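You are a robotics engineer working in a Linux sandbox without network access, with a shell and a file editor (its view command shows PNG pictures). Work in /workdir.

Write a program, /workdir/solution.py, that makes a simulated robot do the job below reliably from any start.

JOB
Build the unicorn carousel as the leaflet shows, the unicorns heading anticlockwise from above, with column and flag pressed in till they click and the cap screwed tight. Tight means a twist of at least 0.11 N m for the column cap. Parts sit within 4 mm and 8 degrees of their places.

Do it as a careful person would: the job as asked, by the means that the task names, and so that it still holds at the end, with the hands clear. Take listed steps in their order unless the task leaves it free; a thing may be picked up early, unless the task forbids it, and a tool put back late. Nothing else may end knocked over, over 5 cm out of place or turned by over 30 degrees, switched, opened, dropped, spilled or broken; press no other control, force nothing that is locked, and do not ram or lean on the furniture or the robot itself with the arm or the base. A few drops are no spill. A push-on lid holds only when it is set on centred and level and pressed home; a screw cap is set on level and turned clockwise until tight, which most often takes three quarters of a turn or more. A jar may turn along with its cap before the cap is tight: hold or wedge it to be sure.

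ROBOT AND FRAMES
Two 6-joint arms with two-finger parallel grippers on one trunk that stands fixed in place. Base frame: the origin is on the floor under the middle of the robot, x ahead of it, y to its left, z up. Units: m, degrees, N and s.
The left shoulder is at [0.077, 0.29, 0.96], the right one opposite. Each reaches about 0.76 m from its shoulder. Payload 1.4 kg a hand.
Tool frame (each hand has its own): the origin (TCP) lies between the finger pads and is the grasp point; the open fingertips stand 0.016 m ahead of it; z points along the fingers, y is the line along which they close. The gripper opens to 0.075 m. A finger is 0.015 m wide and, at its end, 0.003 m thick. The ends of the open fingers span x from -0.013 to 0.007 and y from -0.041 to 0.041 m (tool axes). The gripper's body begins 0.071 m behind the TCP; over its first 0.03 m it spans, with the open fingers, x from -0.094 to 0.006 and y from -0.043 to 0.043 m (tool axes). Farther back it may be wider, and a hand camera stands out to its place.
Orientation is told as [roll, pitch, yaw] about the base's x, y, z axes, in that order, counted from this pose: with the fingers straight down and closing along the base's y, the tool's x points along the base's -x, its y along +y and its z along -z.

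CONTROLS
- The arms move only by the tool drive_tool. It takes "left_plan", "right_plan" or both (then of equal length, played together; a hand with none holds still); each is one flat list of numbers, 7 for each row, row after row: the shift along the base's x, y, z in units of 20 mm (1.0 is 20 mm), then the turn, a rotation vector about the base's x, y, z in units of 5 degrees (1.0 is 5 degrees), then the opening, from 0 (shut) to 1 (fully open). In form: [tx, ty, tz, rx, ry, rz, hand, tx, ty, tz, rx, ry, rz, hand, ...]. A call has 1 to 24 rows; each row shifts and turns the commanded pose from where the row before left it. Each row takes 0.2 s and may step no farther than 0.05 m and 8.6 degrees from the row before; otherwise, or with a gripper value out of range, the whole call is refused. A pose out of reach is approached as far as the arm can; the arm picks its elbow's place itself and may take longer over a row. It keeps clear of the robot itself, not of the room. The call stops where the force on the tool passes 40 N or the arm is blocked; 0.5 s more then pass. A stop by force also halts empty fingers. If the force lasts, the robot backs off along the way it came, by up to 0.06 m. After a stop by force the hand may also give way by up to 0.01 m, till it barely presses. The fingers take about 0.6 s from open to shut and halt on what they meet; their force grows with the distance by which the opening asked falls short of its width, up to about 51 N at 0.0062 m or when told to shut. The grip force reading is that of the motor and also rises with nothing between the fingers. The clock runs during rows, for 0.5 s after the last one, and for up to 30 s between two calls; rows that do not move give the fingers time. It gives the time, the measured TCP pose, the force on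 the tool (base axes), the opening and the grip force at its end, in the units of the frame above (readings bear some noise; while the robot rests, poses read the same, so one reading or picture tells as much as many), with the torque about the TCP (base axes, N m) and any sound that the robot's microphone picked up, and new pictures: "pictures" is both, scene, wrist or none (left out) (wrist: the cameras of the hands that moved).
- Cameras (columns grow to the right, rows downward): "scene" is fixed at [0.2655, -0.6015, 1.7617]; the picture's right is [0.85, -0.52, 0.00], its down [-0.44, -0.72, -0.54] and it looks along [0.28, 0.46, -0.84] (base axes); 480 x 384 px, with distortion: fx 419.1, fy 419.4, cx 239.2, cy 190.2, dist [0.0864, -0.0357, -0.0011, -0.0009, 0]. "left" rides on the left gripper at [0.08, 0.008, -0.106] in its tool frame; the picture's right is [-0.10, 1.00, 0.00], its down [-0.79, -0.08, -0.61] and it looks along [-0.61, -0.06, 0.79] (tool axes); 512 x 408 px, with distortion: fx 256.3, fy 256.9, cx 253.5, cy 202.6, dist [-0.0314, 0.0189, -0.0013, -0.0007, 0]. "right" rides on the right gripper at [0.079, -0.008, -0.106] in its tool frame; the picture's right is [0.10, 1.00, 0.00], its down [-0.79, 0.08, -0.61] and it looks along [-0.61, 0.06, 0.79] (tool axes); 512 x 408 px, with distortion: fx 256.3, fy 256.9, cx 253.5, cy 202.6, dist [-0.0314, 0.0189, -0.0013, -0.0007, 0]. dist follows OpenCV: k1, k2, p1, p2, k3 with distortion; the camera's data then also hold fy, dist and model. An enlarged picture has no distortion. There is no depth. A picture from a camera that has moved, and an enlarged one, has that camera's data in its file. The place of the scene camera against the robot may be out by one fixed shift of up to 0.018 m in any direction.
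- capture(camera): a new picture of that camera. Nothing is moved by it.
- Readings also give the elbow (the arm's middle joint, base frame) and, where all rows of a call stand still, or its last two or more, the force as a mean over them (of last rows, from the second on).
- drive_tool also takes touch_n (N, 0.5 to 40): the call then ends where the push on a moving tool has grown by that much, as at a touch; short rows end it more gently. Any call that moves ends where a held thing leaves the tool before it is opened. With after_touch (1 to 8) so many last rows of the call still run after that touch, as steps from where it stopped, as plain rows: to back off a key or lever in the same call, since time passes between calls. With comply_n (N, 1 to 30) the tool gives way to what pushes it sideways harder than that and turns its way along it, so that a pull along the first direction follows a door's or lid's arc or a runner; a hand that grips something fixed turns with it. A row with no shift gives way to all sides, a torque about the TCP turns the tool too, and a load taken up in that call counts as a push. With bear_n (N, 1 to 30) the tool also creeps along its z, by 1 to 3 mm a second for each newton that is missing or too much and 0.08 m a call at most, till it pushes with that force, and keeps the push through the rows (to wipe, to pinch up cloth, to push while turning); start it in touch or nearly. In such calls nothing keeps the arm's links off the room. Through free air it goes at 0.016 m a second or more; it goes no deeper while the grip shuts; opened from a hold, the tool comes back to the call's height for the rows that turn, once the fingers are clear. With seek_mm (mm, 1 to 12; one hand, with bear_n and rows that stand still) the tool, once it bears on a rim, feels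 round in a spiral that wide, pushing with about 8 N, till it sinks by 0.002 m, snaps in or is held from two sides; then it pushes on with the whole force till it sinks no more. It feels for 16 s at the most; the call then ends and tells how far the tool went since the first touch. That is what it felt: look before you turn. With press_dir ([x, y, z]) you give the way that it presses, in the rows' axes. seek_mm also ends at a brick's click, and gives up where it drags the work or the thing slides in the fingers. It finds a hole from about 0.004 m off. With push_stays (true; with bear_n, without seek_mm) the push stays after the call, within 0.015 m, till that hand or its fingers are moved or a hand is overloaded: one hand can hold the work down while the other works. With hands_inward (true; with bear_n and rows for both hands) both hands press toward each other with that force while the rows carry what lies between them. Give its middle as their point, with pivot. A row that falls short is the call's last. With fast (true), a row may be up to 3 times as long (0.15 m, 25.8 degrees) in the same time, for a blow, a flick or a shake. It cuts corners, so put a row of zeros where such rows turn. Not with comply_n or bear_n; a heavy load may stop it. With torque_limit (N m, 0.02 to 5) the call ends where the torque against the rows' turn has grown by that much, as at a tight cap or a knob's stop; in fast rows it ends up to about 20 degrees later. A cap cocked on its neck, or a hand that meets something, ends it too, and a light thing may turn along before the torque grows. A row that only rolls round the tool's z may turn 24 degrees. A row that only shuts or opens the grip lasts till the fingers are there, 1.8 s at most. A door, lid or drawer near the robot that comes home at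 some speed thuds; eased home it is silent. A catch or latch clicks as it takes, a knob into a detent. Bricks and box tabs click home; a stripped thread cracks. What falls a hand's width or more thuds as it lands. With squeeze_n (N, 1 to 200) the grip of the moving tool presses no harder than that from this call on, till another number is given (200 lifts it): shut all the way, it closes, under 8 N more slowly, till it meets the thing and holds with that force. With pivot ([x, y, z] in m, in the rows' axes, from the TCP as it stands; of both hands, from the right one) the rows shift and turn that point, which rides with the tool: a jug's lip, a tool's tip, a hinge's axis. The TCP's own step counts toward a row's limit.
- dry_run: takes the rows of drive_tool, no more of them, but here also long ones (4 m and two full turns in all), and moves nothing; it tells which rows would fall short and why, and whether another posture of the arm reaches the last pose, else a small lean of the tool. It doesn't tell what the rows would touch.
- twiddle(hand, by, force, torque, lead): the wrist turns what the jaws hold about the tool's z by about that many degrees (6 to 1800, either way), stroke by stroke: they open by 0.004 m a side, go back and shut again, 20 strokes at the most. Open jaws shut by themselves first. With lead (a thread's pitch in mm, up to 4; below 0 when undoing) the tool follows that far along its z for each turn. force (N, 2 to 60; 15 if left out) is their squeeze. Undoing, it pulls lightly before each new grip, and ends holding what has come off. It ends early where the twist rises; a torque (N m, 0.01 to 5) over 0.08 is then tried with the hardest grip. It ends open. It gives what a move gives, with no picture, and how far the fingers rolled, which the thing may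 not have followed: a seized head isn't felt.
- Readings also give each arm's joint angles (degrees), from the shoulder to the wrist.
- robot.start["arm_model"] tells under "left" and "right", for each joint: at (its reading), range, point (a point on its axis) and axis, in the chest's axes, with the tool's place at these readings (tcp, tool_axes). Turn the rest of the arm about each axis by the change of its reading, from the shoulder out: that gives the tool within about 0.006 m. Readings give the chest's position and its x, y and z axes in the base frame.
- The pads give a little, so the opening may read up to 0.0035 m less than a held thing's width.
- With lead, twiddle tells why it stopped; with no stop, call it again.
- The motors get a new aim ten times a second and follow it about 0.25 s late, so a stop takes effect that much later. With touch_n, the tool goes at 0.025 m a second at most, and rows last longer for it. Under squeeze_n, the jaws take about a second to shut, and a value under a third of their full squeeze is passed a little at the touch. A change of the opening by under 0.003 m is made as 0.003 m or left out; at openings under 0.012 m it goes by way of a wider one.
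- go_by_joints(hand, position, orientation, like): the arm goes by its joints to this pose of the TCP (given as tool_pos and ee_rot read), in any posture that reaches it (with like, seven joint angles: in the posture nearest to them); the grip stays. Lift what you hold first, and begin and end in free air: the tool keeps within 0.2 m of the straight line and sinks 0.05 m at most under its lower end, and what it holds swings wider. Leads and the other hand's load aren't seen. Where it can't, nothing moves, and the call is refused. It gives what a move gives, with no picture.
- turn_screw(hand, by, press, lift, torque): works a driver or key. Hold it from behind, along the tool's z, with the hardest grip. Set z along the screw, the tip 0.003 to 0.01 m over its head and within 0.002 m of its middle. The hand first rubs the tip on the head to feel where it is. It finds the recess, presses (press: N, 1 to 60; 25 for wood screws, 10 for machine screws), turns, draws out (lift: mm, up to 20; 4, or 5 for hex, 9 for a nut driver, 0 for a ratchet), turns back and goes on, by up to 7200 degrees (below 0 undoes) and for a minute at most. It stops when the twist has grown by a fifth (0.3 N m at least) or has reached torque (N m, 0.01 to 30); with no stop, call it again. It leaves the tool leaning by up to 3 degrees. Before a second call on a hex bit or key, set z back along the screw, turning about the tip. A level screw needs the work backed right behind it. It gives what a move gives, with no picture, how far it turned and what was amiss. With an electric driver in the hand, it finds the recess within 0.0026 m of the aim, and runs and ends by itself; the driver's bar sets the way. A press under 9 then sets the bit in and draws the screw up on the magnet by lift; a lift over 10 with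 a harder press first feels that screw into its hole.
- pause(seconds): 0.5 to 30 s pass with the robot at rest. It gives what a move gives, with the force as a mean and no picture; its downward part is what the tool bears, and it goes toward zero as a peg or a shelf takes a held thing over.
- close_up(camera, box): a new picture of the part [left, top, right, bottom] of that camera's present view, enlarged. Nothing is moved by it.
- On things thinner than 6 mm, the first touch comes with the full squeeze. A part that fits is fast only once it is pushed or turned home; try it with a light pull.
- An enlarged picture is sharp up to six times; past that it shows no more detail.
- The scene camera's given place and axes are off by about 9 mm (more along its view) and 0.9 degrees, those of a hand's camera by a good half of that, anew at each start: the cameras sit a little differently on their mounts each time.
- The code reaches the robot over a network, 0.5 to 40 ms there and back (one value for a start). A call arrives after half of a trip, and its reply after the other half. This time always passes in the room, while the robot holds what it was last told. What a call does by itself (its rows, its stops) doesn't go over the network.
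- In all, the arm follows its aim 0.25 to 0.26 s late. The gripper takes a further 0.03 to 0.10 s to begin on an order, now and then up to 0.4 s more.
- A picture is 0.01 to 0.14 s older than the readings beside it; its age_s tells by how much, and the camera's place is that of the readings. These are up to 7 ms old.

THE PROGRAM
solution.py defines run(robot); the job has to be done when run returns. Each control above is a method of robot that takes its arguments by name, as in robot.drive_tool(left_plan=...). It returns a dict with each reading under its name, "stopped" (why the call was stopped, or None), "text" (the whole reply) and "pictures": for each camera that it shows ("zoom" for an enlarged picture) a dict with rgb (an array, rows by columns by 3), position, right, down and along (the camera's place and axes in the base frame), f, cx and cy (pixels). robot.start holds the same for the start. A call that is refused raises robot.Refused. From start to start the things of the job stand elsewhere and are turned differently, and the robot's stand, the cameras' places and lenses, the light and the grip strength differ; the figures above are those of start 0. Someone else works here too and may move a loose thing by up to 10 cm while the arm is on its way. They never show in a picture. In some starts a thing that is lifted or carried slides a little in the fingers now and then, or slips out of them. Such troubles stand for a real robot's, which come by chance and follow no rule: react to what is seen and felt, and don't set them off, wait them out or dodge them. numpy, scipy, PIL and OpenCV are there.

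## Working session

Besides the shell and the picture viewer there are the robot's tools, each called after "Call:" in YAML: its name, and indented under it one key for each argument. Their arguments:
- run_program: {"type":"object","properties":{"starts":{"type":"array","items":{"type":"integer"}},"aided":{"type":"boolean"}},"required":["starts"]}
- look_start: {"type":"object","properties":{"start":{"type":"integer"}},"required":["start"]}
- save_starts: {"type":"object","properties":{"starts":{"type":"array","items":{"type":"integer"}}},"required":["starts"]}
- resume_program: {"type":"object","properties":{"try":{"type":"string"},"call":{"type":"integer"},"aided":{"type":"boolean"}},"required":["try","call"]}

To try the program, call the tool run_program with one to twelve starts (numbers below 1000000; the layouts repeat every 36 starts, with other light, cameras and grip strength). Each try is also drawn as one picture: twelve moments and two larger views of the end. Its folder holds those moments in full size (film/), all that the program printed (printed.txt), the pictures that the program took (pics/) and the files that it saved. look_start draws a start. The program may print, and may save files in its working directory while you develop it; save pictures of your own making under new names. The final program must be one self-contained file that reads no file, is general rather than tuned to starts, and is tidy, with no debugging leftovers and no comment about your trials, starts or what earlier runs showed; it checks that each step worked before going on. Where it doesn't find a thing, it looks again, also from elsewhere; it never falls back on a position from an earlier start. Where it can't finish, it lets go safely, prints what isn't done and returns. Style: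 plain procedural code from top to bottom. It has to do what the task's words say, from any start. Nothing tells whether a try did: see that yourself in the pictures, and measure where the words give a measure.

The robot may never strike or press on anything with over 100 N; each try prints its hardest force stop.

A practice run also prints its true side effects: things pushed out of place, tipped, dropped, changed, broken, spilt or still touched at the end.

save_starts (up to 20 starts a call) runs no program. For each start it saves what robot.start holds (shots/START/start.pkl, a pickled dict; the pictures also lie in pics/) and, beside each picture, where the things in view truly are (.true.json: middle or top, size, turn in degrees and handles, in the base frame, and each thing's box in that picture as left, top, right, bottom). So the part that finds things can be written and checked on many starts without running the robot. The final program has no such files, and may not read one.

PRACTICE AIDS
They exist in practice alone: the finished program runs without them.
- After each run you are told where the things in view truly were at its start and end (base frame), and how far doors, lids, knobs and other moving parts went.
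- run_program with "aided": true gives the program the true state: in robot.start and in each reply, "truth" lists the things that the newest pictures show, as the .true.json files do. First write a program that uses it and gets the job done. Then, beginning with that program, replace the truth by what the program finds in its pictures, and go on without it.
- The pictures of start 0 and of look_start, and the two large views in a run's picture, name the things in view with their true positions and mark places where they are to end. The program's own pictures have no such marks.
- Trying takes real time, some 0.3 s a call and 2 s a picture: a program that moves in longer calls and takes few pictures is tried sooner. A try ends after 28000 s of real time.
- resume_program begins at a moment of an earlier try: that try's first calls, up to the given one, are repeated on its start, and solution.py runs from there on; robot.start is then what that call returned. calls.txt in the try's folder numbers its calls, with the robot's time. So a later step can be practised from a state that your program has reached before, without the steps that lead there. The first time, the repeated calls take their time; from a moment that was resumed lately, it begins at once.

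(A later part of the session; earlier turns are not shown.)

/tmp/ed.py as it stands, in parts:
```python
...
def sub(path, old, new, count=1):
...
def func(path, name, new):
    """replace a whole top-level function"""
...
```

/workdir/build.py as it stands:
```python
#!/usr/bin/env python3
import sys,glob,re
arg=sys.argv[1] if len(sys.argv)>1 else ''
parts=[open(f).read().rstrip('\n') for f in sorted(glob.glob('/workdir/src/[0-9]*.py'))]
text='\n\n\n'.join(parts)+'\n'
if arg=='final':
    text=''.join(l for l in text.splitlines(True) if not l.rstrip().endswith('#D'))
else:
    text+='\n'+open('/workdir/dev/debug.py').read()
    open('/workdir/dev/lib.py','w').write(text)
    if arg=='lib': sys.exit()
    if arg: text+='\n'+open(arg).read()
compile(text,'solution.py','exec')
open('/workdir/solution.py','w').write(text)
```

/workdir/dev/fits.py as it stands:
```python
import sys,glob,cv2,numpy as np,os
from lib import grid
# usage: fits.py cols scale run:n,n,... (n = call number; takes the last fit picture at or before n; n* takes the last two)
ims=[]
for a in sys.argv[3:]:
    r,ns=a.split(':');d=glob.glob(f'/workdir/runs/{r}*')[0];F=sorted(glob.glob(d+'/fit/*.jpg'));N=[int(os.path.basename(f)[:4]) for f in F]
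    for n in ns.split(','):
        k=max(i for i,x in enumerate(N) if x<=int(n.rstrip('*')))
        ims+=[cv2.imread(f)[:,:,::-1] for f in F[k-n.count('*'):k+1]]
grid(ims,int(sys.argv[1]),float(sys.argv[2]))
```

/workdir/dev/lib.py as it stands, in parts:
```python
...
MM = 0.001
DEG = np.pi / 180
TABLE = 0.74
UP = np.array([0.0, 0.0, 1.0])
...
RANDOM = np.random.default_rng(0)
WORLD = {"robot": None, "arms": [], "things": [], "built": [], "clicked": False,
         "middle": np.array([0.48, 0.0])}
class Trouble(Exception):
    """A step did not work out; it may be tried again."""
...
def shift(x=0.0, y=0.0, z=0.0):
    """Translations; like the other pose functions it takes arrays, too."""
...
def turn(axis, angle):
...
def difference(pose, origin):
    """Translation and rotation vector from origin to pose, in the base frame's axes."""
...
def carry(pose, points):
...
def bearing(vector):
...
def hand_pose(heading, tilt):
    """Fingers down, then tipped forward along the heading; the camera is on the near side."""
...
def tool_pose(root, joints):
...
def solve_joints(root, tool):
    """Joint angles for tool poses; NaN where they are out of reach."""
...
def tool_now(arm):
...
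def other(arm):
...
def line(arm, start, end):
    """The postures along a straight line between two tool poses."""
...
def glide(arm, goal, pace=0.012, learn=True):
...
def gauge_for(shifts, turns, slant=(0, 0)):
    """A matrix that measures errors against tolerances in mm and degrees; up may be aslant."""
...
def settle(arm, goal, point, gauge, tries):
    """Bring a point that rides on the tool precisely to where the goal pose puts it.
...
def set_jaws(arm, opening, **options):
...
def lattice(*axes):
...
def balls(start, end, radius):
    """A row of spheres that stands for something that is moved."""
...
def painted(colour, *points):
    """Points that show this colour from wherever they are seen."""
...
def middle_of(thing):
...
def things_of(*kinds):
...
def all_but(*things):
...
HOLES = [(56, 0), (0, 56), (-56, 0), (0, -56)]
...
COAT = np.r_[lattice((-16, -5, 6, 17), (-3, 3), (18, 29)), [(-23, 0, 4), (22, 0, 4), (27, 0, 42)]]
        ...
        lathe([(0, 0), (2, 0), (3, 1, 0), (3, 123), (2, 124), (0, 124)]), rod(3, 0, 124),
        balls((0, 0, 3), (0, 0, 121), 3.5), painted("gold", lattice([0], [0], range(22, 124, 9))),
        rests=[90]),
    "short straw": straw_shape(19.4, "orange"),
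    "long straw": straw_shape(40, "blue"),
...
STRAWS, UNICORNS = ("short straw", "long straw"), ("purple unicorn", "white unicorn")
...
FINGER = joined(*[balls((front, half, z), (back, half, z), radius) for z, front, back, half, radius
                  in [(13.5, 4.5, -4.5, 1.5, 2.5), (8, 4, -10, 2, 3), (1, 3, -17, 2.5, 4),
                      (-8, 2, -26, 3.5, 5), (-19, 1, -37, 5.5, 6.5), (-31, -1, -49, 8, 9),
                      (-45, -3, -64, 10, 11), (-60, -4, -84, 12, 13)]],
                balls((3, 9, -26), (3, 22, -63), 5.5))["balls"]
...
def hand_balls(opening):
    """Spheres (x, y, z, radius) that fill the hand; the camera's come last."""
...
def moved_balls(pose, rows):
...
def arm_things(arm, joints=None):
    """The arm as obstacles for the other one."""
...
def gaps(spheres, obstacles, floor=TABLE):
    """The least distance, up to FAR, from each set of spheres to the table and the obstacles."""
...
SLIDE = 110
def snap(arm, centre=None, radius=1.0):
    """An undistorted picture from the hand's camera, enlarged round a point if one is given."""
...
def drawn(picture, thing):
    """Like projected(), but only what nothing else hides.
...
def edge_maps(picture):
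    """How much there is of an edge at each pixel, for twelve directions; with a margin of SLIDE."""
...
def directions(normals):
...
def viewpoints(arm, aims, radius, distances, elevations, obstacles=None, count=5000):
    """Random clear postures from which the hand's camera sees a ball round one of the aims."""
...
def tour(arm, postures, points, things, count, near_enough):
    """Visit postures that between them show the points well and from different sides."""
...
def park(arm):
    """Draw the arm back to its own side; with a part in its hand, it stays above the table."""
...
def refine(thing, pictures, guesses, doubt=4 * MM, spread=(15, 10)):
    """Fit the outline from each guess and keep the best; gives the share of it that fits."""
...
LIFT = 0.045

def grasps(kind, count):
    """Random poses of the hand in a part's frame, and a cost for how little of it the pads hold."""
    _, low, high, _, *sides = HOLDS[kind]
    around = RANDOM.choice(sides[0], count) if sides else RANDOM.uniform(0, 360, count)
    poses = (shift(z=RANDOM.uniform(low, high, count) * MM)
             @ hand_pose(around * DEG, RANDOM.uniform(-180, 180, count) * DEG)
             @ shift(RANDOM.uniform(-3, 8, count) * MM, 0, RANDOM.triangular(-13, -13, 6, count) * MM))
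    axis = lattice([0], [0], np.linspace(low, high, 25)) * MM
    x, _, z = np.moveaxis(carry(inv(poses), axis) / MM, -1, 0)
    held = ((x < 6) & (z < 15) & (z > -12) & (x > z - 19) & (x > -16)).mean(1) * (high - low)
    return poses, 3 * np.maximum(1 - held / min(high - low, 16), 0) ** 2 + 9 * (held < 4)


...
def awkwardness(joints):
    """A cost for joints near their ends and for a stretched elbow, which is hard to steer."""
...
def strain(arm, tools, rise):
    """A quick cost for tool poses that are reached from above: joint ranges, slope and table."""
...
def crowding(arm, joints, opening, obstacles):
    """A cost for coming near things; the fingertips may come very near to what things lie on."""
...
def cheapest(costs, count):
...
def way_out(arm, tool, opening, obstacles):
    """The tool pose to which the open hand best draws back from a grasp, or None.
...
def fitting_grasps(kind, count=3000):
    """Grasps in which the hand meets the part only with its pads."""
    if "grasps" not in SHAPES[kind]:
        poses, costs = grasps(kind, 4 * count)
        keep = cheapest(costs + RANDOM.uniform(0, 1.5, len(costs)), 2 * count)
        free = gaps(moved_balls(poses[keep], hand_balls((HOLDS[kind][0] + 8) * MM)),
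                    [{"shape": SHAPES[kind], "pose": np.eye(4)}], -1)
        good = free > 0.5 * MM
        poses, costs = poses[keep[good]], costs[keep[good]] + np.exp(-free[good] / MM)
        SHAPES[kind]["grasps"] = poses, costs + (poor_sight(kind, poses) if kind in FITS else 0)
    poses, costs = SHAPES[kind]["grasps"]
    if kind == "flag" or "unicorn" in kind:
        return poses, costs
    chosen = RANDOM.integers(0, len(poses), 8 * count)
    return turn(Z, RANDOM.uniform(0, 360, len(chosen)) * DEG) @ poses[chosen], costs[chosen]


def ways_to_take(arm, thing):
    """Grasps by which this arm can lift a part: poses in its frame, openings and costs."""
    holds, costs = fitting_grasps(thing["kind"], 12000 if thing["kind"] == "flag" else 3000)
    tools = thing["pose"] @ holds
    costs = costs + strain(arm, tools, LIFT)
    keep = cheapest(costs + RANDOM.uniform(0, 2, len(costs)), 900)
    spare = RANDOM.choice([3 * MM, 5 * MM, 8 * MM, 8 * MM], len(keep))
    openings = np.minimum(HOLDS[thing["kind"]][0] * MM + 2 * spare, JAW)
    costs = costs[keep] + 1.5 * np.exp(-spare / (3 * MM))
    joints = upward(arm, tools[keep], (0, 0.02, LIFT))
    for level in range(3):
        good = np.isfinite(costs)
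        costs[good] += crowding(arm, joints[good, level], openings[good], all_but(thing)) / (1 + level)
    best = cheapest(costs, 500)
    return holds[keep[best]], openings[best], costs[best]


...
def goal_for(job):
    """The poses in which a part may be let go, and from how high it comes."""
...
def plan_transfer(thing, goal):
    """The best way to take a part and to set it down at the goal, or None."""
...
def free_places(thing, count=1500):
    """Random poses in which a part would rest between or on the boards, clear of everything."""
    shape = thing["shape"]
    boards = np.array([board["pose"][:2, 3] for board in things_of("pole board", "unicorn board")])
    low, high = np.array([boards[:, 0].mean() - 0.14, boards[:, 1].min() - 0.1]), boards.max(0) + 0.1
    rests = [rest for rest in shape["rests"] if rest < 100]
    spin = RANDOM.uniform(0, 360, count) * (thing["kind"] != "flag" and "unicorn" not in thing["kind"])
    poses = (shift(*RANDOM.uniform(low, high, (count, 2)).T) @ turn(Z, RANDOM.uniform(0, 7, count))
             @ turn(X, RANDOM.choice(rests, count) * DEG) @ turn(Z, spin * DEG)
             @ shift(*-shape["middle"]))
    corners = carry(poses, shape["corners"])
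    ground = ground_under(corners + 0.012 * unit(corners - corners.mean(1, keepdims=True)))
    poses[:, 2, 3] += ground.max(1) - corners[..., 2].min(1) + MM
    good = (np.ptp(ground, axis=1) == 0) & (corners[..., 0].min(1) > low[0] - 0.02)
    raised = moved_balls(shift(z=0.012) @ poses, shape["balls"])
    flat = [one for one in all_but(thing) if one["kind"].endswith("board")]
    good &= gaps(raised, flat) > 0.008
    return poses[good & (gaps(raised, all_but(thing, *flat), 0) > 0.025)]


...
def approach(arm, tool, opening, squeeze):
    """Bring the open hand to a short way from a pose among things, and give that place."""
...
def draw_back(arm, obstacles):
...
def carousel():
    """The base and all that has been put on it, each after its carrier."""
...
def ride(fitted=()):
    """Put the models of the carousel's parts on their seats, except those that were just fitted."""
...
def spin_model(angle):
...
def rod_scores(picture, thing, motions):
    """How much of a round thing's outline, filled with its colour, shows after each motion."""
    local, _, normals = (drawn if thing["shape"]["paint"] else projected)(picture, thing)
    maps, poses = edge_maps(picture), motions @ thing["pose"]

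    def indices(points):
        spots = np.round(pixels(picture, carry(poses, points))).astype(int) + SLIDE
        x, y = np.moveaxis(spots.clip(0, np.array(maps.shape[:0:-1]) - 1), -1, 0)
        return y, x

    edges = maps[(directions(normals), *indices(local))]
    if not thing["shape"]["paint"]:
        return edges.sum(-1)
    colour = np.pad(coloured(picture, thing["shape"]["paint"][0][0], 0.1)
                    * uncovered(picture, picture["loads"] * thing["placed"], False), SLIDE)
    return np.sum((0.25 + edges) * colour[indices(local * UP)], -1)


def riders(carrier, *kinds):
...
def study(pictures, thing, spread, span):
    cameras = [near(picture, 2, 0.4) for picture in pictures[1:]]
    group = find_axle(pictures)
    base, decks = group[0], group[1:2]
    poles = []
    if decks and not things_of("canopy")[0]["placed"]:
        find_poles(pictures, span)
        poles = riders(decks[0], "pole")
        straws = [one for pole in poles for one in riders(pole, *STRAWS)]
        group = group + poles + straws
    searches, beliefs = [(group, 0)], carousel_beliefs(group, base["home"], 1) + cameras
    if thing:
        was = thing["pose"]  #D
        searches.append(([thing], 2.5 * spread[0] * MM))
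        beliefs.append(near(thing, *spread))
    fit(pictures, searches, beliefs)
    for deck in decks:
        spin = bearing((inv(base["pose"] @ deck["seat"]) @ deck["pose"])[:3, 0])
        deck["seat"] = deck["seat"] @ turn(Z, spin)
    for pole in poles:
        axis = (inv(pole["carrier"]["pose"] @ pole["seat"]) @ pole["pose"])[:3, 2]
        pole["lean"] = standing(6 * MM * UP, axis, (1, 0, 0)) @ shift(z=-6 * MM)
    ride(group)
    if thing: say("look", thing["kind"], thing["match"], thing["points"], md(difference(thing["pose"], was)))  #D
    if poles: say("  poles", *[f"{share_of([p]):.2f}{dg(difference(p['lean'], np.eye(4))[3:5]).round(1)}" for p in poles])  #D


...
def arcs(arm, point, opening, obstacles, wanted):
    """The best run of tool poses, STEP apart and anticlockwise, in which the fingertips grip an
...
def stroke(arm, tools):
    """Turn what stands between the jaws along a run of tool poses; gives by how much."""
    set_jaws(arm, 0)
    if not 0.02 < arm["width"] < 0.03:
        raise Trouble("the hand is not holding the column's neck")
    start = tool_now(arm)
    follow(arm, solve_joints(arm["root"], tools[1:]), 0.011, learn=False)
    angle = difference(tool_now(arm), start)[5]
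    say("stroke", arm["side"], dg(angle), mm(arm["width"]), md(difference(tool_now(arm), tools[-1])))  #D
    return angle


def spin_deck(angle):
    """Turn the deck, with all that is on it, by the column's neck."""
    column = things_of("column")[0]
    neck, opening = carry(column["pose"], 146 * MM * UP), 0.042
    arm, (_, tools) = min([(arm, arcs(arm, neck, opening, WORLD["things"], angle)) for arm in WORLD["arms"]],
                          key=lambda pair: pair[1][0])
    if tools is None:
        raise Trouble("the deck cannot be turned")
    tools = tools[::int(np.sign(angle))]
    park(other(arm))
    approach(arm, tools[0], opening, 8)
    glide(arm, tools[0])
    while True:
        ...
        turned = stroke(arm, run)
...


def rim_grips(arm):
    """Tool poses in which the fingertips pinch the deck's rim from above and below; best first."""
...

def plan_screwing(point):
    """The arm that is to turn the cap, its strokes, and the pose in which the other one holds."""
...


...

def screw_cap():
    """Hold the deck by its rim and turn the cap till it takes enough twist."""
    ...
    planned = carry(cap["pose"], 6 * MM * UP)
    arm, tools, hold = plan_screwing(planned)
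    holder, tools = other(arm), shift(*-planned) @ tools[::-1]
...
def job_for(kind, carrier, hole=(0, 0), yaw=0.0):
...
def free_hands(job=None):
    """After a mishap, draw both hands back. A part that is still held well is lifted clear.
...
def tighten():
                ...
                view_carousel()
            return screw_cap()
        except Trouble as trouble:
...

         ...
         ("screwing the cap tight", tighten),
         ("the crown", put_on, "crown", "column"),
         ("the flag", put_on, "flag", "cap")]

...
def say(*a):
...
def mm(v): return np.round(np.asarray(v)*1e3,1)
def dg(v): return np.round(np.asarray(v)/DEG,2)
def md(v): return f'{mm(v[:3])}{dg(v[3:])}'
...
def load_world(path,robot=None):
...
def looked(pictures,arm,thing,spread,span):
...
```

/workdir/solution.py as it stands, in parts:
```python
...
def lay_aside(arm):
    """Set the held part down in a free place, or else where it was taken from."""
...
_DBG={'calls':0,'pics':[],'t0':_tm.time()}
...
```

```bash
cd /workdir; cat > /tmp/e.py <<'E'
import sys; sys.path.insert(0,'/workdir/dev')
from ed import *
S='/workdir/src/'
sub(S+'85_turning.py','''    if not 0.02 < arm["width"] < 0.03:
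        raise Trouble("the hand is not holding the column's neck")''','''    if not 0.02 < arm["width"] < 0.035:
        raise Trouble("the hand is not holding the column's top")''')
sub(S+'85_turning.py','''    """Turn the deck, with all that is on it, by the column's neck."""
    column = things_of("column")[0]
    neck, opening = carry(column["pose"], 146 * MM * UP), 0.042
''','''    """Turn the deck, with all that is on it, by the column's neck or by the cap on that."""
    column, capped = things_of("column")[0], things_of("cap")[0]["placed"]
    neck, opening = carry(column["pose"], (158 if capped else 146) * MM * UP), 0.043
''')
func(S+'85_turning.py','plan_screwing','''def plan_screwing(point, chance):
    """The arm that is to turn the cap, its strokes, and the pose in which the other one holds.

    Chance has a say in the choice, so that a plan that has failed is not simply repeated.
    """
    best = (np.inf, None, None, None)
    for holder, bias in zip(WORLD["arms"], RANDOM.uniform(0, chance, 2)):
        for cost, tool in rim_grips(holder):
            busy = arm_things(holder, solve_joints(holder["root"], tool))
            more, tools = arcs(other(holder), point, 0.044, WORLD["things"] + [
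                {**one, "kind": "arm"} for one in busy], 2 * np.pi)
            cost += more + bias + RANDOM.uniform(0, chance)
            if cost < best[0] and way_out(holder, tool, 0.028, WORLD["things"]) is not None:
                best = (cost, other(holder), tools, tool)
    if best[1] is None:
        raise Trouble("the cap cannot be reached for screwing")
    say("screwing", best[1]["side"], f"{best[0]:.1f}", len(best[2]), dg(np.arccos(-best[2][0, 2, 2])))  #D
    return best[1:]
''')
sub(S+'85_turning.py','def screw_cap():','def screw_cap(attempt):')
sub(S+'85_turning.py','plan_screwing(planned)','plan_screwing(planned, 3 * attempt)')
sub(S+'90_steps.py','return screw_cap()','return screw_cap(attempt)')
sub(S+'80_handling.py','''    if decks and not things_of("canopy")[0]["placed"]:''','''    if decks and not (thing and things_of("canopy")[0]["placed"]):''')
open(S+'87_headings.py','w').write('''# ---------------------------------------------------------------------- the unicorns' headings

def view_unicorns():
    """Look under the canopy with both hands and find how far each unicorn is turned on its pole."""
    unicorns, centre = things_of(*UNICORNS), carry(carousel()[0]["pose"], 0.085 * UP)
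    points, pictures = np.vstack([carry(one["pose"], COAT * MM) for one in unicorns]), []
    for arm in WORLD["arms"]:
        park(other(arm))
        postures = viewpoints(arm, centre, 0.09, (0.22, 0.4), (0, 22))
        pictures += [snap(arm, centre, 0.1)
                     for _ in tour(arm, postures, points, things_of("column", "canopy"), 2, 0.3)]
    looked(pictures, arm, None, None, 90)  #D
    for span in (90, 6):
        study(pictures, None, None, span)
    for unicorn in unicorns:
        find_heading(pictures, unicorn)


def find_heading(pictures, unicorn):
    """Fit a unicorn from each of the headings at which its outline lies best on the edges."""
    place, scores = unicorn["carrier"]["pose"] @ shift(*unicorn["seat"][:3, 3]), []
    poses = place @ turn(Z, np.arange(-64, 65, 4) * DEG)
    for unicorn["pose"] in poses:
        edges = []
        for picture in pictures:
            _, spots, normals = drawn(picture, unicorn)
            x, y = np.round(spots).astype(int).T + SLIDE
            edges.extend(edge_maps(picture)[directions(normals), y, x])
        scores.append(sum(edges) / (len(edges) + 20))
    share = refine(unicorn, pictures, poses[np.argsort(scores)[-3:]], 1.5 * MM, (0.7, (2, 2, 5)))
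    say("heading", unicorn["kind"], f"share {share:.2f}", unicorn["points"], md(difference(unicorn["pose"], place)))  #D
    if share > 0.5:
        yaw = bearing((inv(place) @ unicorn["pose"])[:3, 0])
        unicorn["seat"] = shift(*unicorn["seat"][:3, 3]) @ turn(Z, yaw)
    ride()


def plan_nudge(unicorn, count=3000):
    """A cost, an arm and a pose in the frame of the unicorn's pole, in which the shut fingertips
    have pushed its head or its tail, whichever stands out, back in line."""
    yaw, fingers = bearing(unicorn["seat"][:3, 0]), hand_balls(0.0)[:2 * len(FINGER)]
    skew, dip, roll = RANDOM.uniform((-35, 0, -112), (35, 35, 112), (count, 3)).T * DEG
    holds = (shift(-np.sign(yaw) * 17 * MM * np.cos(yaw), 0, unicorn["seat"][2, 3] + 24 * MM)
             @ hand_pose(np.pi / 2 + skew, np.pi / 2 - dip) @ turn(Z, roll) @ shift(z=-14 * MM))
    holds[:, 1, 3] -= (carry(holds, fingers[:, :3])[..., 1] + fingers[:, 3]).max(1) + 5.6 * MM
    tools, best = unicorn["carrier"]["pose"] @ holds, (np.inf, None, None)
    for arm in WORLD["arms"]:
        joints = solve_joints(arm["root"], tools)
        costs = awkwardness(joints) + abs(skew)
        good = cheapest(costs + RANDOM.uniform(0, 1, count), 500)
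        others = all_but(unicorn, unicorn["carrier"])
        costs = costs[good] + crowding(arm, joints[good], 0.0, others)
        for i in cheapest(costs, 5):
            if costs[i] < best[0] and way_out(arm, tools[good[i]], 0.0, WORLD["things"]) is not None:
                best = (costs[i], arm, holds[good[i]])
    return best


def nudge(unicorn, arm, hold):
    pole = unicorn["carrier"]
    park(other(arm))
    approach(arm, pole["pose"] @ hold, 0.0, 10)
    before = unicorn["pose"]
    share = refine(unicorn, [snap(arm, middle_of(unicorn), 0.07)], [before], 5 * MM, (2.5, 1.5))
    say("nudge", arm["side"], f"share {share:.2f}", md(difference(unicorn["pose"], before)))  #D
    tool = shift(*(unicorn["pose"] - before)[:3, 3] * (share > 0.45)) @ pole["pose"] @ hold
    glide(arm, tool, 0.005)
    settle(arm, tool, 14 * MM * UP, gauge_for(0.8, 3), 2)
    say("  nudged", md(difference(tool_now(arm), tool)), arm["wrench"])  #D
    draw_back(arm, WORLD["things"])
    set_jaws(arm, 0.04)


def line_up(unicorn):
    """Nudge a unicorn back in line or, while the cap is free, spin it to where that can be done."""
    options = []
    for spin in [0] if things_of("crown")[0]["placed"] else np.arange(-150, 181, 30) * DEG:
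        spin_model(spin)
        cost, arm, hold = plan_nudge(unicorn)
        options.append((cost + 2 * (abs(spin) > DEG) + abs(spin) / np.pi, spin, arm, hold))
        spin_model(-spin)
    cost, spin, arm, hold = min(options, key=lambda option: option[0])
    say("line up", unicorn["kind"], f"{cost:.1f}", dg(spin), np.array([one[0] for one in options]))  #D
    if arm is None:
        raise Trouble("a unicorn that has turned is out of reach")
    if abs(spin) > DEG:
        spin_deck(spin)
    else:
        nudge(unicorn, arm, hold)


def check_headings():
    """The unicorns sit loosely, so the work on the carousel may have turned some of them."""
    for _ in range(8):
        try:
            view_unicorns()
            unicorn = min(things_of(*UNICORNS), key=lambda one: one["seat"][0, 0])
            if unicorn["seat"][0, 0] > np.cos(5 * DEG):
                return
            line_up(unicorn)
        except Trouble as trouble:
            say("MISHAP", trouble)  #D
            free_hands()
    if things_of("flag")[0]["placed"]:
        raise Trouble("a unicorn stays out of line")
''')
sub(S+'99_run.py','''         ("the crown", put_on, "crown", "column"),
         ("the flag", put_on, "flag", "cap")]''','''         ("checking the unicorns' headings", check_headings),
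         ("the crown", put_on, "crown", "column"),
         ("the flag", put_on, "flag", "cap"),
         ("checking the headings again", check_headings)]''')
E
python3 /tmp/e.py; grep -n "def hand_pose" -A8 src/*.py; ./build.py lib; cat > dev/n1.py <<'E'
from lib import *
import lib,time
lib.say=lambda *a: print(*a)
for w in ('065_start7/s11','063_start1/s11','063_start5/s11'):
    load_world('/workdir/runs/'+w+'.pkl')
    print(w,mm(carousel()[0]['pose'][:3,3]))
    for u in things_of(*UNICORNS)[::2]:
        u['seat']=u['seat']@turn(Z,-30*DEG);ride();out=[];t=time.time()
        for spin in np.arange(0,360,30)*DEG:
            spin_model(spin);c,a,h=plan_nudge(u);b=bearing(u['pose'][:3,3]-carousel()[0]['pose'][:3,3]);spin_model(-spin)
            out.append((round(b/DEG),f"{c:.1f}{a['side'][0] if a else ''}"))
        print(u['kind'],sorted(out),f'{time.time()-t:.0f}s')
        u['seat']=u['seat']@turn(Z,30*DEG);ride()
    for arm in WORLD['arms']:
        c=carry(carousel()[0]["pose"], 0.085 * UP);P=viewpoints(arm,c,.09,(.22,.4),(0,22))
        e=carry(tool_pose(arm['root'],P),arm['mount'][:3,3])-c
        print(arm['side'],len(P),np.quantile(bearing(-e)/DEG,[0,.1,.5,.9,1]) if len(P) else '')
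E
./py n1.py
```

```text
src/10_poses.py:106:def hand_pose(heading, tilt):
src/10_poses.py-107-    """Fingers down, then tipped forward along the heading; the camera is on the near side."""
src/10_poses.py-108-    return turn(Z, heading) @ turn(Y, np.pi - tilt)
065_start7/s11 [554.   72.8 740. ]
purple unicorn [(-170, '0.0l'), (-140, '0.0r'), (-110, '0.0r'), (-80, '0.4r'), (-50, '1.3r'), (-20, 'inf'), (10, 'inf'), (40, 'inf'), (70, '0.7l'), (100, '0.1l'), (130, '0.0l'), (160, '0.1l')] 1s
purple unicorn [(-170, '0.1r'), (-140, '0.0r'), (-110, '0.0r'), (-80, '0.4r'), (-50, '1.4r'), (-20, 'inf'), (10, 'inf'), (40, 'inf'), (70, '0.7l'), (100, '0.1l'), (130, '0.0l'), (160, '0.0l')] 1s
left 119 [-104.44  -86.22  -60.59  -38.03  -21.11]
right 156 [  5.67  37.26  56.05  87.39 109.76]
063_start1/s11 [587.7   3.3 740. ]
purple unicorn [(-172, '0.0r'), (-142, '0.0r'), (-112, '0.0r'), (-82, '0.5r'), (-52, '2.8r'), (-22, 'inf'), (8, 'inf'), (38, 'inf'), (68, '0.7l'), (98, '0.1l'), (128, '0.0l'), (158, '0.0l')] 1s
purple unicorn [(-172, '0.0r'), (-142, '0.0r'), (-112, '0.1r'), (-82, '0.5r'), (-52, 'inf'), (-22, 'inf'), (8, 'inf'), (38, 'inf'), (68, '0.7l'), (98, '0.1l'), (128, '0.1l'), (158, '0.0l')] 1s
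left 185 [-106.3   -78.68  -40.75   -4.5    30.06]
right 75 [ 34.94  48.61  65.29  92.5  114.66]
063_start5/s11 [480.1 -11.6 740. ]
purple unicorn [(-162, '0.0r'), (-132, '0.0r'), (-102, '0.1r'), (-72, '0.6r'), (-42, 'inf'), (-12, 'inf'), (18, 'inf'), (48, '1.1l'), (78, '0.3l'), (108, '0.0l'), (138, '0.1l'), (168, '0.0l')] 1s
purple unicorn [(-161, '0.1r'), (-131, '0.0r'), (-101, '0.1r'), (-71, '0.6r'), (-41, 'inf'), (-11, 'inf'), (19, 'inf'), (49, '1.0l'), (79, '0.3l'), (109, '0.0l'), (139, '0.1l'), (169, '0.0l')] 1s
left 139 [-111.36  -92.58  -65.99  -40.21   17.56]
right 109 [  5.64  49.45  68.35  94.9  117.11]
```

```bash
cd /workdir; grep -E "MISHAP|shove|saved w0[4-8]|recognise pole|take pole" runs/065_start8/log.txt | cut -c1-200 | head -50; cat dev/o3.py
```

```text
[151|369] shove right 11.4 [ 4.7 16.6  8.3] [-47.8 -50.4  -9. ] [ 0.77  0.31 -0.56] [15. 24.  0.  0.  0.] [ 20.01  80.35  48.59  -3.82  -2.38 -84.71]
[166|418] shove right 11.5 [12.9  7.9 12.3] [-59.2 -26.2  -9. ] [ 0.84 -0.01 -0.54] [18. 24. 12.  0.  0.] [15.54 80.13 46.29 -1.12 13.06 76.96]
[402|836] take pole right share 0.88 colours 0.92 [-0.9 -0.6  1.8][ 2.18 -0.73  0.02]
[457|898] saved w04
[461|909] take pole right share 0.87 colours 0.92 [-0.2 -1.2  1.5][ 1.79 -1.23  0.02]
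[487|945] saved w05
[491|955] take pole right share 0.90 colours 0.92 [4.6 2.4 1.2][2.19 1.35 0.  ]
[672|1195] MISHAP the pole does not go on
[697|1240] MISHAP the pole does not go home
[698|1243] MISHAP the right arm fell short
[711|1276] recognise pole share 0.82 colours 0.88 [494.2  92.8 741.3] lean 89.8 moved 111.1
[711|1276] shove left 2.9 [  7.3 -11.4   0.9] [-39.   56.3   0. ] [ 0.41 -0.03 -0.91] [0. 9. 0. 0. 0.] [-25.56  44.05 102.18  12.5   -7.97 -93.67]
[725|1320] recognise pole share 0.62 colours -0.01 [473.3 149.  744.2] lean 89.7 moved 26.8
[736|1344] recognise pole share 0.32 colours 0.10 [516.5 456.1 751.6] lean 86.1 moved 110.0
[743|1363] recognise pole share 0.22 colours 0.05 [496.1 486.6 759.5] lean 79.7 moved 96.4
[748|1374] recognise pole share 0.23 colours 0.16 [538.6 516.2 748. ] lean 83.7 moved 146.2
[790|1476] recognise pole share 0.34 colours 0.12 [500.8 464.7 759.5] lean 89.6 moved 54.4
[795|1488] recognise pole share 0.24 colours 0.25 [503.2 549.4 744.7] lean 74.1 moved 61.5
[801|1505] recognise pole share 0.20 colours 0.04 [496.5 464.8 754.8] lean 90.1 moved 62.4
[801|1505] MISHAP the pole is not to be found
[810|1525] recognise pole share 0.30 colours 0.11 [500.2 449.2 755. ] lean 96.5 moved 177.0
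[824|1559] recognise pole share 0.22 colours -0.42 [527.4 462.8 750.4] lean 88.2 moved 9.1
[829|1571] recognise pole share 0.29 colours 0.27 [455.3 546.7 742.1] lean 87.9 moved 102.3
[834|1585] recognise pole share 0.14 colours -0.61 [531.6 466.5 747.7] lean 93.9 moved 9.5
[876|1682] recognise pole share 0.19 colours -0.02 [505.6 525.3 750.6] lean 97.6 moved 61.0
[882|1700] recognise pole share 0.28 colours -1.00 [270.5 -71.9 722.6] lean 100.1 moved 22.2
[887|1713] recognise pole share 0.51 colours 0.04 [296.1  99.2 754.8] lean 94.2 moved 139.5
[887|1713] MISHAP the pole is not to be found
[900|1749] recognise pole share 0.16 colours -0.77 [273.  -34.4 735.9] lean 92.4 moved 11.3
[915|1792] recognise pole share 0.84 colours 0.46 [482.7 148.6 741.6] lean 90.0 moved 24.4
[915|1792] shove left 2.7 [ 61.  -13.    3.4] [-58.9  13.5   0. ] [ 0.68  0.15 -0.71] [0. 0. 0. 6. 6.] [-25.92  45.84 104.01  -6.07 -24.53 -34.4 ]
[927|1831] recognise pole share 0.82 colours 0.76 [478.2 155.4 742.1] lean 89.9 moved 31.7
[927|1831] shove left 2.0 [ 43.8 -16.4   1.7] [-54.   24.3   0. ] [ 0.4   0.02 -0.92] [0. 0. 6. 9. 3.] [-18.76  46.31  95.23  18.    -7.97 -64.41]
[941|1869] recognise pole share 0.84 colours 0.70 [465.6 172.2 743.7] lean 90.5 moved 21.6
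[941|1869] shove left 2.1 [79.7 -0.9  0.1] [-64.4  -1.1   0. ] [ 0.25 -0.12 -0.96] [0. 0. 0. 6. 9.] [-20.27  50.45  87.62  27.37   2.44  87.2 ]
[955|1907] recognise pole share 0.75 colours 0.36 [464.9 177.5 741.6] lean 90.1 moved 162.3
[955|1907] shove left 2.0 [25.7 27.7  1.9] [-47.4 -46.8   0. ] [ 0.36  0.25 -0.9 ] [0. 0. 9. 6. 0.] [-17.38  42.29 101.18  21.23 -19.73 -52.49]
[966|1937] recognise pole share 0.57 colours 0.61 [464.2 161.3 741.9] lean 90.3 moved 31.1
[966|1937] shove left 2.0 [57.1 -8.6  3. ] [-57.7   9.6   0. ] [ 0.64  0.26 -0.72] [0. 0. 0. 6. 9.] [-26.13  42.83 108.61  -2.6  -29.79 -51.16]
[979|1973] recognise pole share 0.73 colours 0.25 [456.6 168.  745. ] lean 89.9 moved 26.7
[979|1973] MISHAP the pole cannot be taken
[987|1993] recognise pole share 0.79 colours 0.82 [454.6 166.4 738.7] lean 90.0 moved 5.0
[987|1993] shove left 2.3 [ 6.9 22.1  2.1] [-16.7 -36.4   0. ] [ 0.44 -0.06 -0.9 ] [0. 0. 6. 9. 3.] [-20.87  35.64 115.33   5.06  -5.09  16.07]
[1001|2035] recognise pole share 0.59 colours 0.87 [451.5 152.6 740.5] lean 89.2 moved 11.3
[1004|2043] take pole left share 0.91 colours 0.39 [ 0.7 -2.3  0.1][-0.04  0.02  0.93]
[1031|2081] saved w06
[1044|2115] take pole right share 0.91 colours 0.92 [3.1 4.3 0.9][ 0.82  1.   -0.  ]
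[1074|2162] saved w07
[1115|2228] MISHAP the long straw is not in its place
[1122|2245] saved w08
from lib import *
import lib,sys,time
lib.say=lambda *a:print('   ',*a)
for a in sys.argv[1:]:
    w,kind=a.split(':');load_world(f'/workdir/runs/{w}.pkl');t=things_of(kind)[0]
    print(w,kind,mm(middle_of(t)),[round(norm((middle_of(t)-arm['root'][:3,3])[:2]),3) for arm in WORLD['arms']],[ways_to_take(arm,t)[2].min(initial=99).round(1) for arm in WORLD['arms']])
    for _ in range(2):
        t0=time.time()
        try: plan_shove(t)
        except Trouble as e: print(e)
    print(round(time.time()-t0,1),'s')
```

```bash
cd /workdir; ./py fits.py 3 0.9 '065_start8:711,725,915,927,955,1001'
```

```text
(no output)
```

View /tmp/a.png

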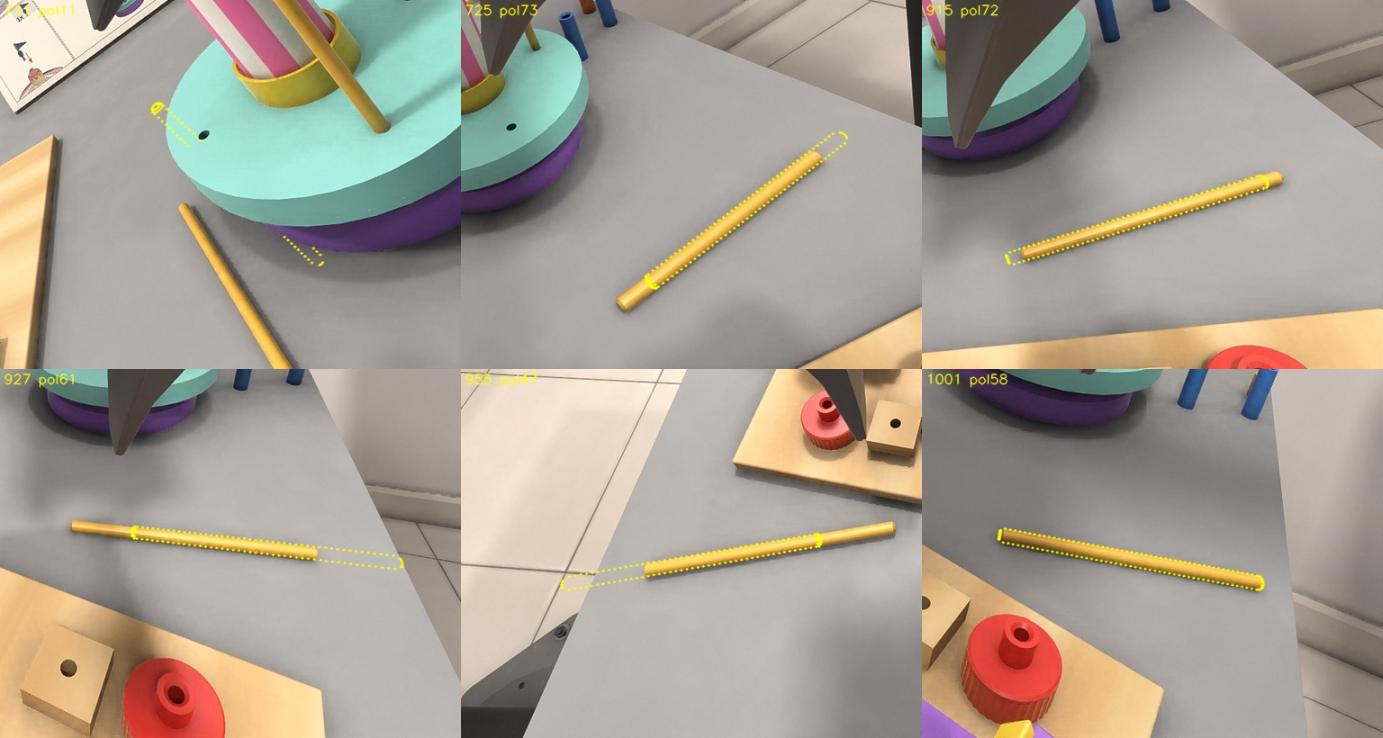

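```bash
cd /workdir; cat > /tmp/e.py <<'E'
import sys; sys.path.insert(0,'/workdir/dev')
from ed import *
S='/workdir/src/'
sub(S+'45_parts.py','''balls((0, 0, 3), (0, 0, 121), 3.5), painted("gold", lattice([0], [0], range(22, 124, 9))),
        rests=[90]),''','''balls((0, 0, 3), (0, 0, 121), 3.5),
        *[painted(colour, lattice([0], [0], range(2, 124, 12))) for colour in ("brass", "gold")],
        rests=[90]),''')
sub(S+'80_handling.py','thing["shape"]["paint"][0][0], 0.1)','thing["shape"]["paint"][-1][0], 0.1)')
sub(S+'75_plans.py','''    tools = thing["pose"] @ holds
    costs = costs + strain(arm, tools, LIFT)
''','''    if is_round(thing["kind"]) and abs(thing["pose"][2, 2]) < 0.5:
        level = bearing(thing["pose"][2, :3]) + RANDOM.choice([-90, 90], len(holds)) * DEG
        holds = turn(Z, RANDOM.normal(level, 4 * DEG) - bearing(holds[:, :3, 1])) @ holds
    tools, ground = thing["pose"] @ holds, carry(thing["pose"], thing["shape"]["corners"])[:, 2].min()
    tips = carry(tools, np.array([(7, 0, 16), (-7, 0, 16)]) * MM)[..., 2].min(1)
    tools = shift(z=np.clip(ground + 1.2 * MM - tips, 0, 1.8 * MM)) @ tools
    holds, costs = inv(thing["pose"]) @ tools, costs + strain(arm, tools, LIFT)
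''')
sub(S+'75_plans.py','''    if kind == "flag" or "unicorn" in kind:
        return poses, costs''','''    if not is_round(kind):
        return poses, costs''')
sub(S+'75_plans.py','''def grasps(kind, count):''','''def is_round(kind):
    return kind != "flag" and "unicorn" not in kind


def grasps(kind, count):''')
sub(S+'75_plans.py','''(thing["kind"] != "flag" and "unicorn" not in thing["kind"])''','''is_round(thing["kind"])''')
E
python3 /tmp/e.py; ./build.py lib; cat > dev/n2.py <<'E'
from lib import *
import lib,time
lib.say=lambda *a: None
for w in ('065_start8/w05','063_start6/w05','063_start1/w05'):
    load_world('/workdir/runs/'+w+'.pkl')
    t=[p for p in things_of('pole') if not p['placed']][0];b=carousel()[0]['pose'][:3,3];deck=things_of('deck')[0]
    free=[h for h in HOLES if not any(norm(p['seat'][:2,3]-np.array(h)*MM)<MM for p in riders(deck,'pole'))]
    out=[]
    for k in range(14):
        while True:
            t['pose']=shift(*(b[:2]+RANDOM.uniform(-.17,.12,2)),TABLE+3*MM)@turn(Z,RANDOM.uniform(0,7))@turn(X,np.pi/2)@shift(z=-62*MM)
            if gaps(moved_balls(t['pose'],t['shape']['balls']),all_but(t),0)>0: break
        c=[ways_to_take(a,t)[2] for a in WORLD['arms']]
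        p=[plan_transfer(t,goal_for(job_for('pole',deck,h))) for h in free]
        out.append(f"{mm(middle_of(t)-b)[:2].round()} n{max(map(len,c))} {min([x['cost'] for x in p if x],default=99):.1f}")
    print(w,mm(b),*out,sep='; ')
E
./py n2.py
```

```text
065_start8/w05; [538.6   7.4 740.3]; [-165.   66.] n77 1.4; [  50. -101.] n39 2.4; [94. 92.] n0 99.0; [-132. -167.] n103 1.4; [118. -94.] n0 99.0; [-60. -96.] n93 1.5; [ -90. -151.] n87 2.4; [-169.   -1.] n135 1.2; [-106.   -7.] n0 99.0; [  75. -105.] n0 99.0; [-149.   24.] n136 1.2; [115. -77.] n0 99.0; [-109.   41.] n14 2.1; [-134.   35.] n29 1.1
063_start6/w05; [387.3   0.8 739.8]; [115. -35.] n2 99.0; [-52. -78.] n23 2.0; [ 76. -56.] n2 8.8; [ -55. -113.] n81 0.8; [ 72. 113.] n66 2.3; [-98. 106.] n44 2.6; [-154.    9.] n0 99.0; [112. -33.] n5 2.9; [  76. -110.] n26 1.9; [-140. -132.] n119 0.7; [112. -14.] n3 3.3; [88. 31.] n5 7.8; [  98. -112.] n42 2.4; [-156.  117.] n6 1.8
063_start1/w05; [581.    6.5 739.7]; [-48. -78.] n0 99.0; [-25.  97.] n3 99.0; [-158.  -32.] n16 2.2; [105. -75.] n0 99.0; [ 57. -33.] n0 99.0; [ -2. 110.] n2 99.0; [  34. -127.] n0 99.0; [-84. 102.] n3 99.0; [   2. -133.] n0 99.0; [-141.   -1.] n108 1.2; [-138.   39.] n23 2.9; [-131.   16.] n115 1.2; [-67. -90.] n48 2.4; [119. 113.] n0 99.0
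```

```bash
cd /workdir; cat > dev/t_x.py <<'E'
_bring=bring
def bring(arm,job):
    if job['kind'] in UNICORNS and not _DBG.get('forced'):
        _DBG['forced']=1;say('FORCED regrip');lay_aside(arm);raise Trouble('test')
    _bring(arm,job)
_install=install
def install(jobs):
    if jobs[0]['kind'] in UNICORNS:
        r=np.random.default_rng();j=jobs[r.integers(4)];a=r.choice([-1,1])*r.uniform(10,35)
        j['seat']=j['seat']@turn(Z,a*DEG);say('FORCED twist',j['kind'],round(a))
    _install(jobs)
E
./build.py dev/t_x.py; python3 -c "
import ast,sys;ast.parse(open('/workdir/solution.py').read())"
```

```text
(no output)
```

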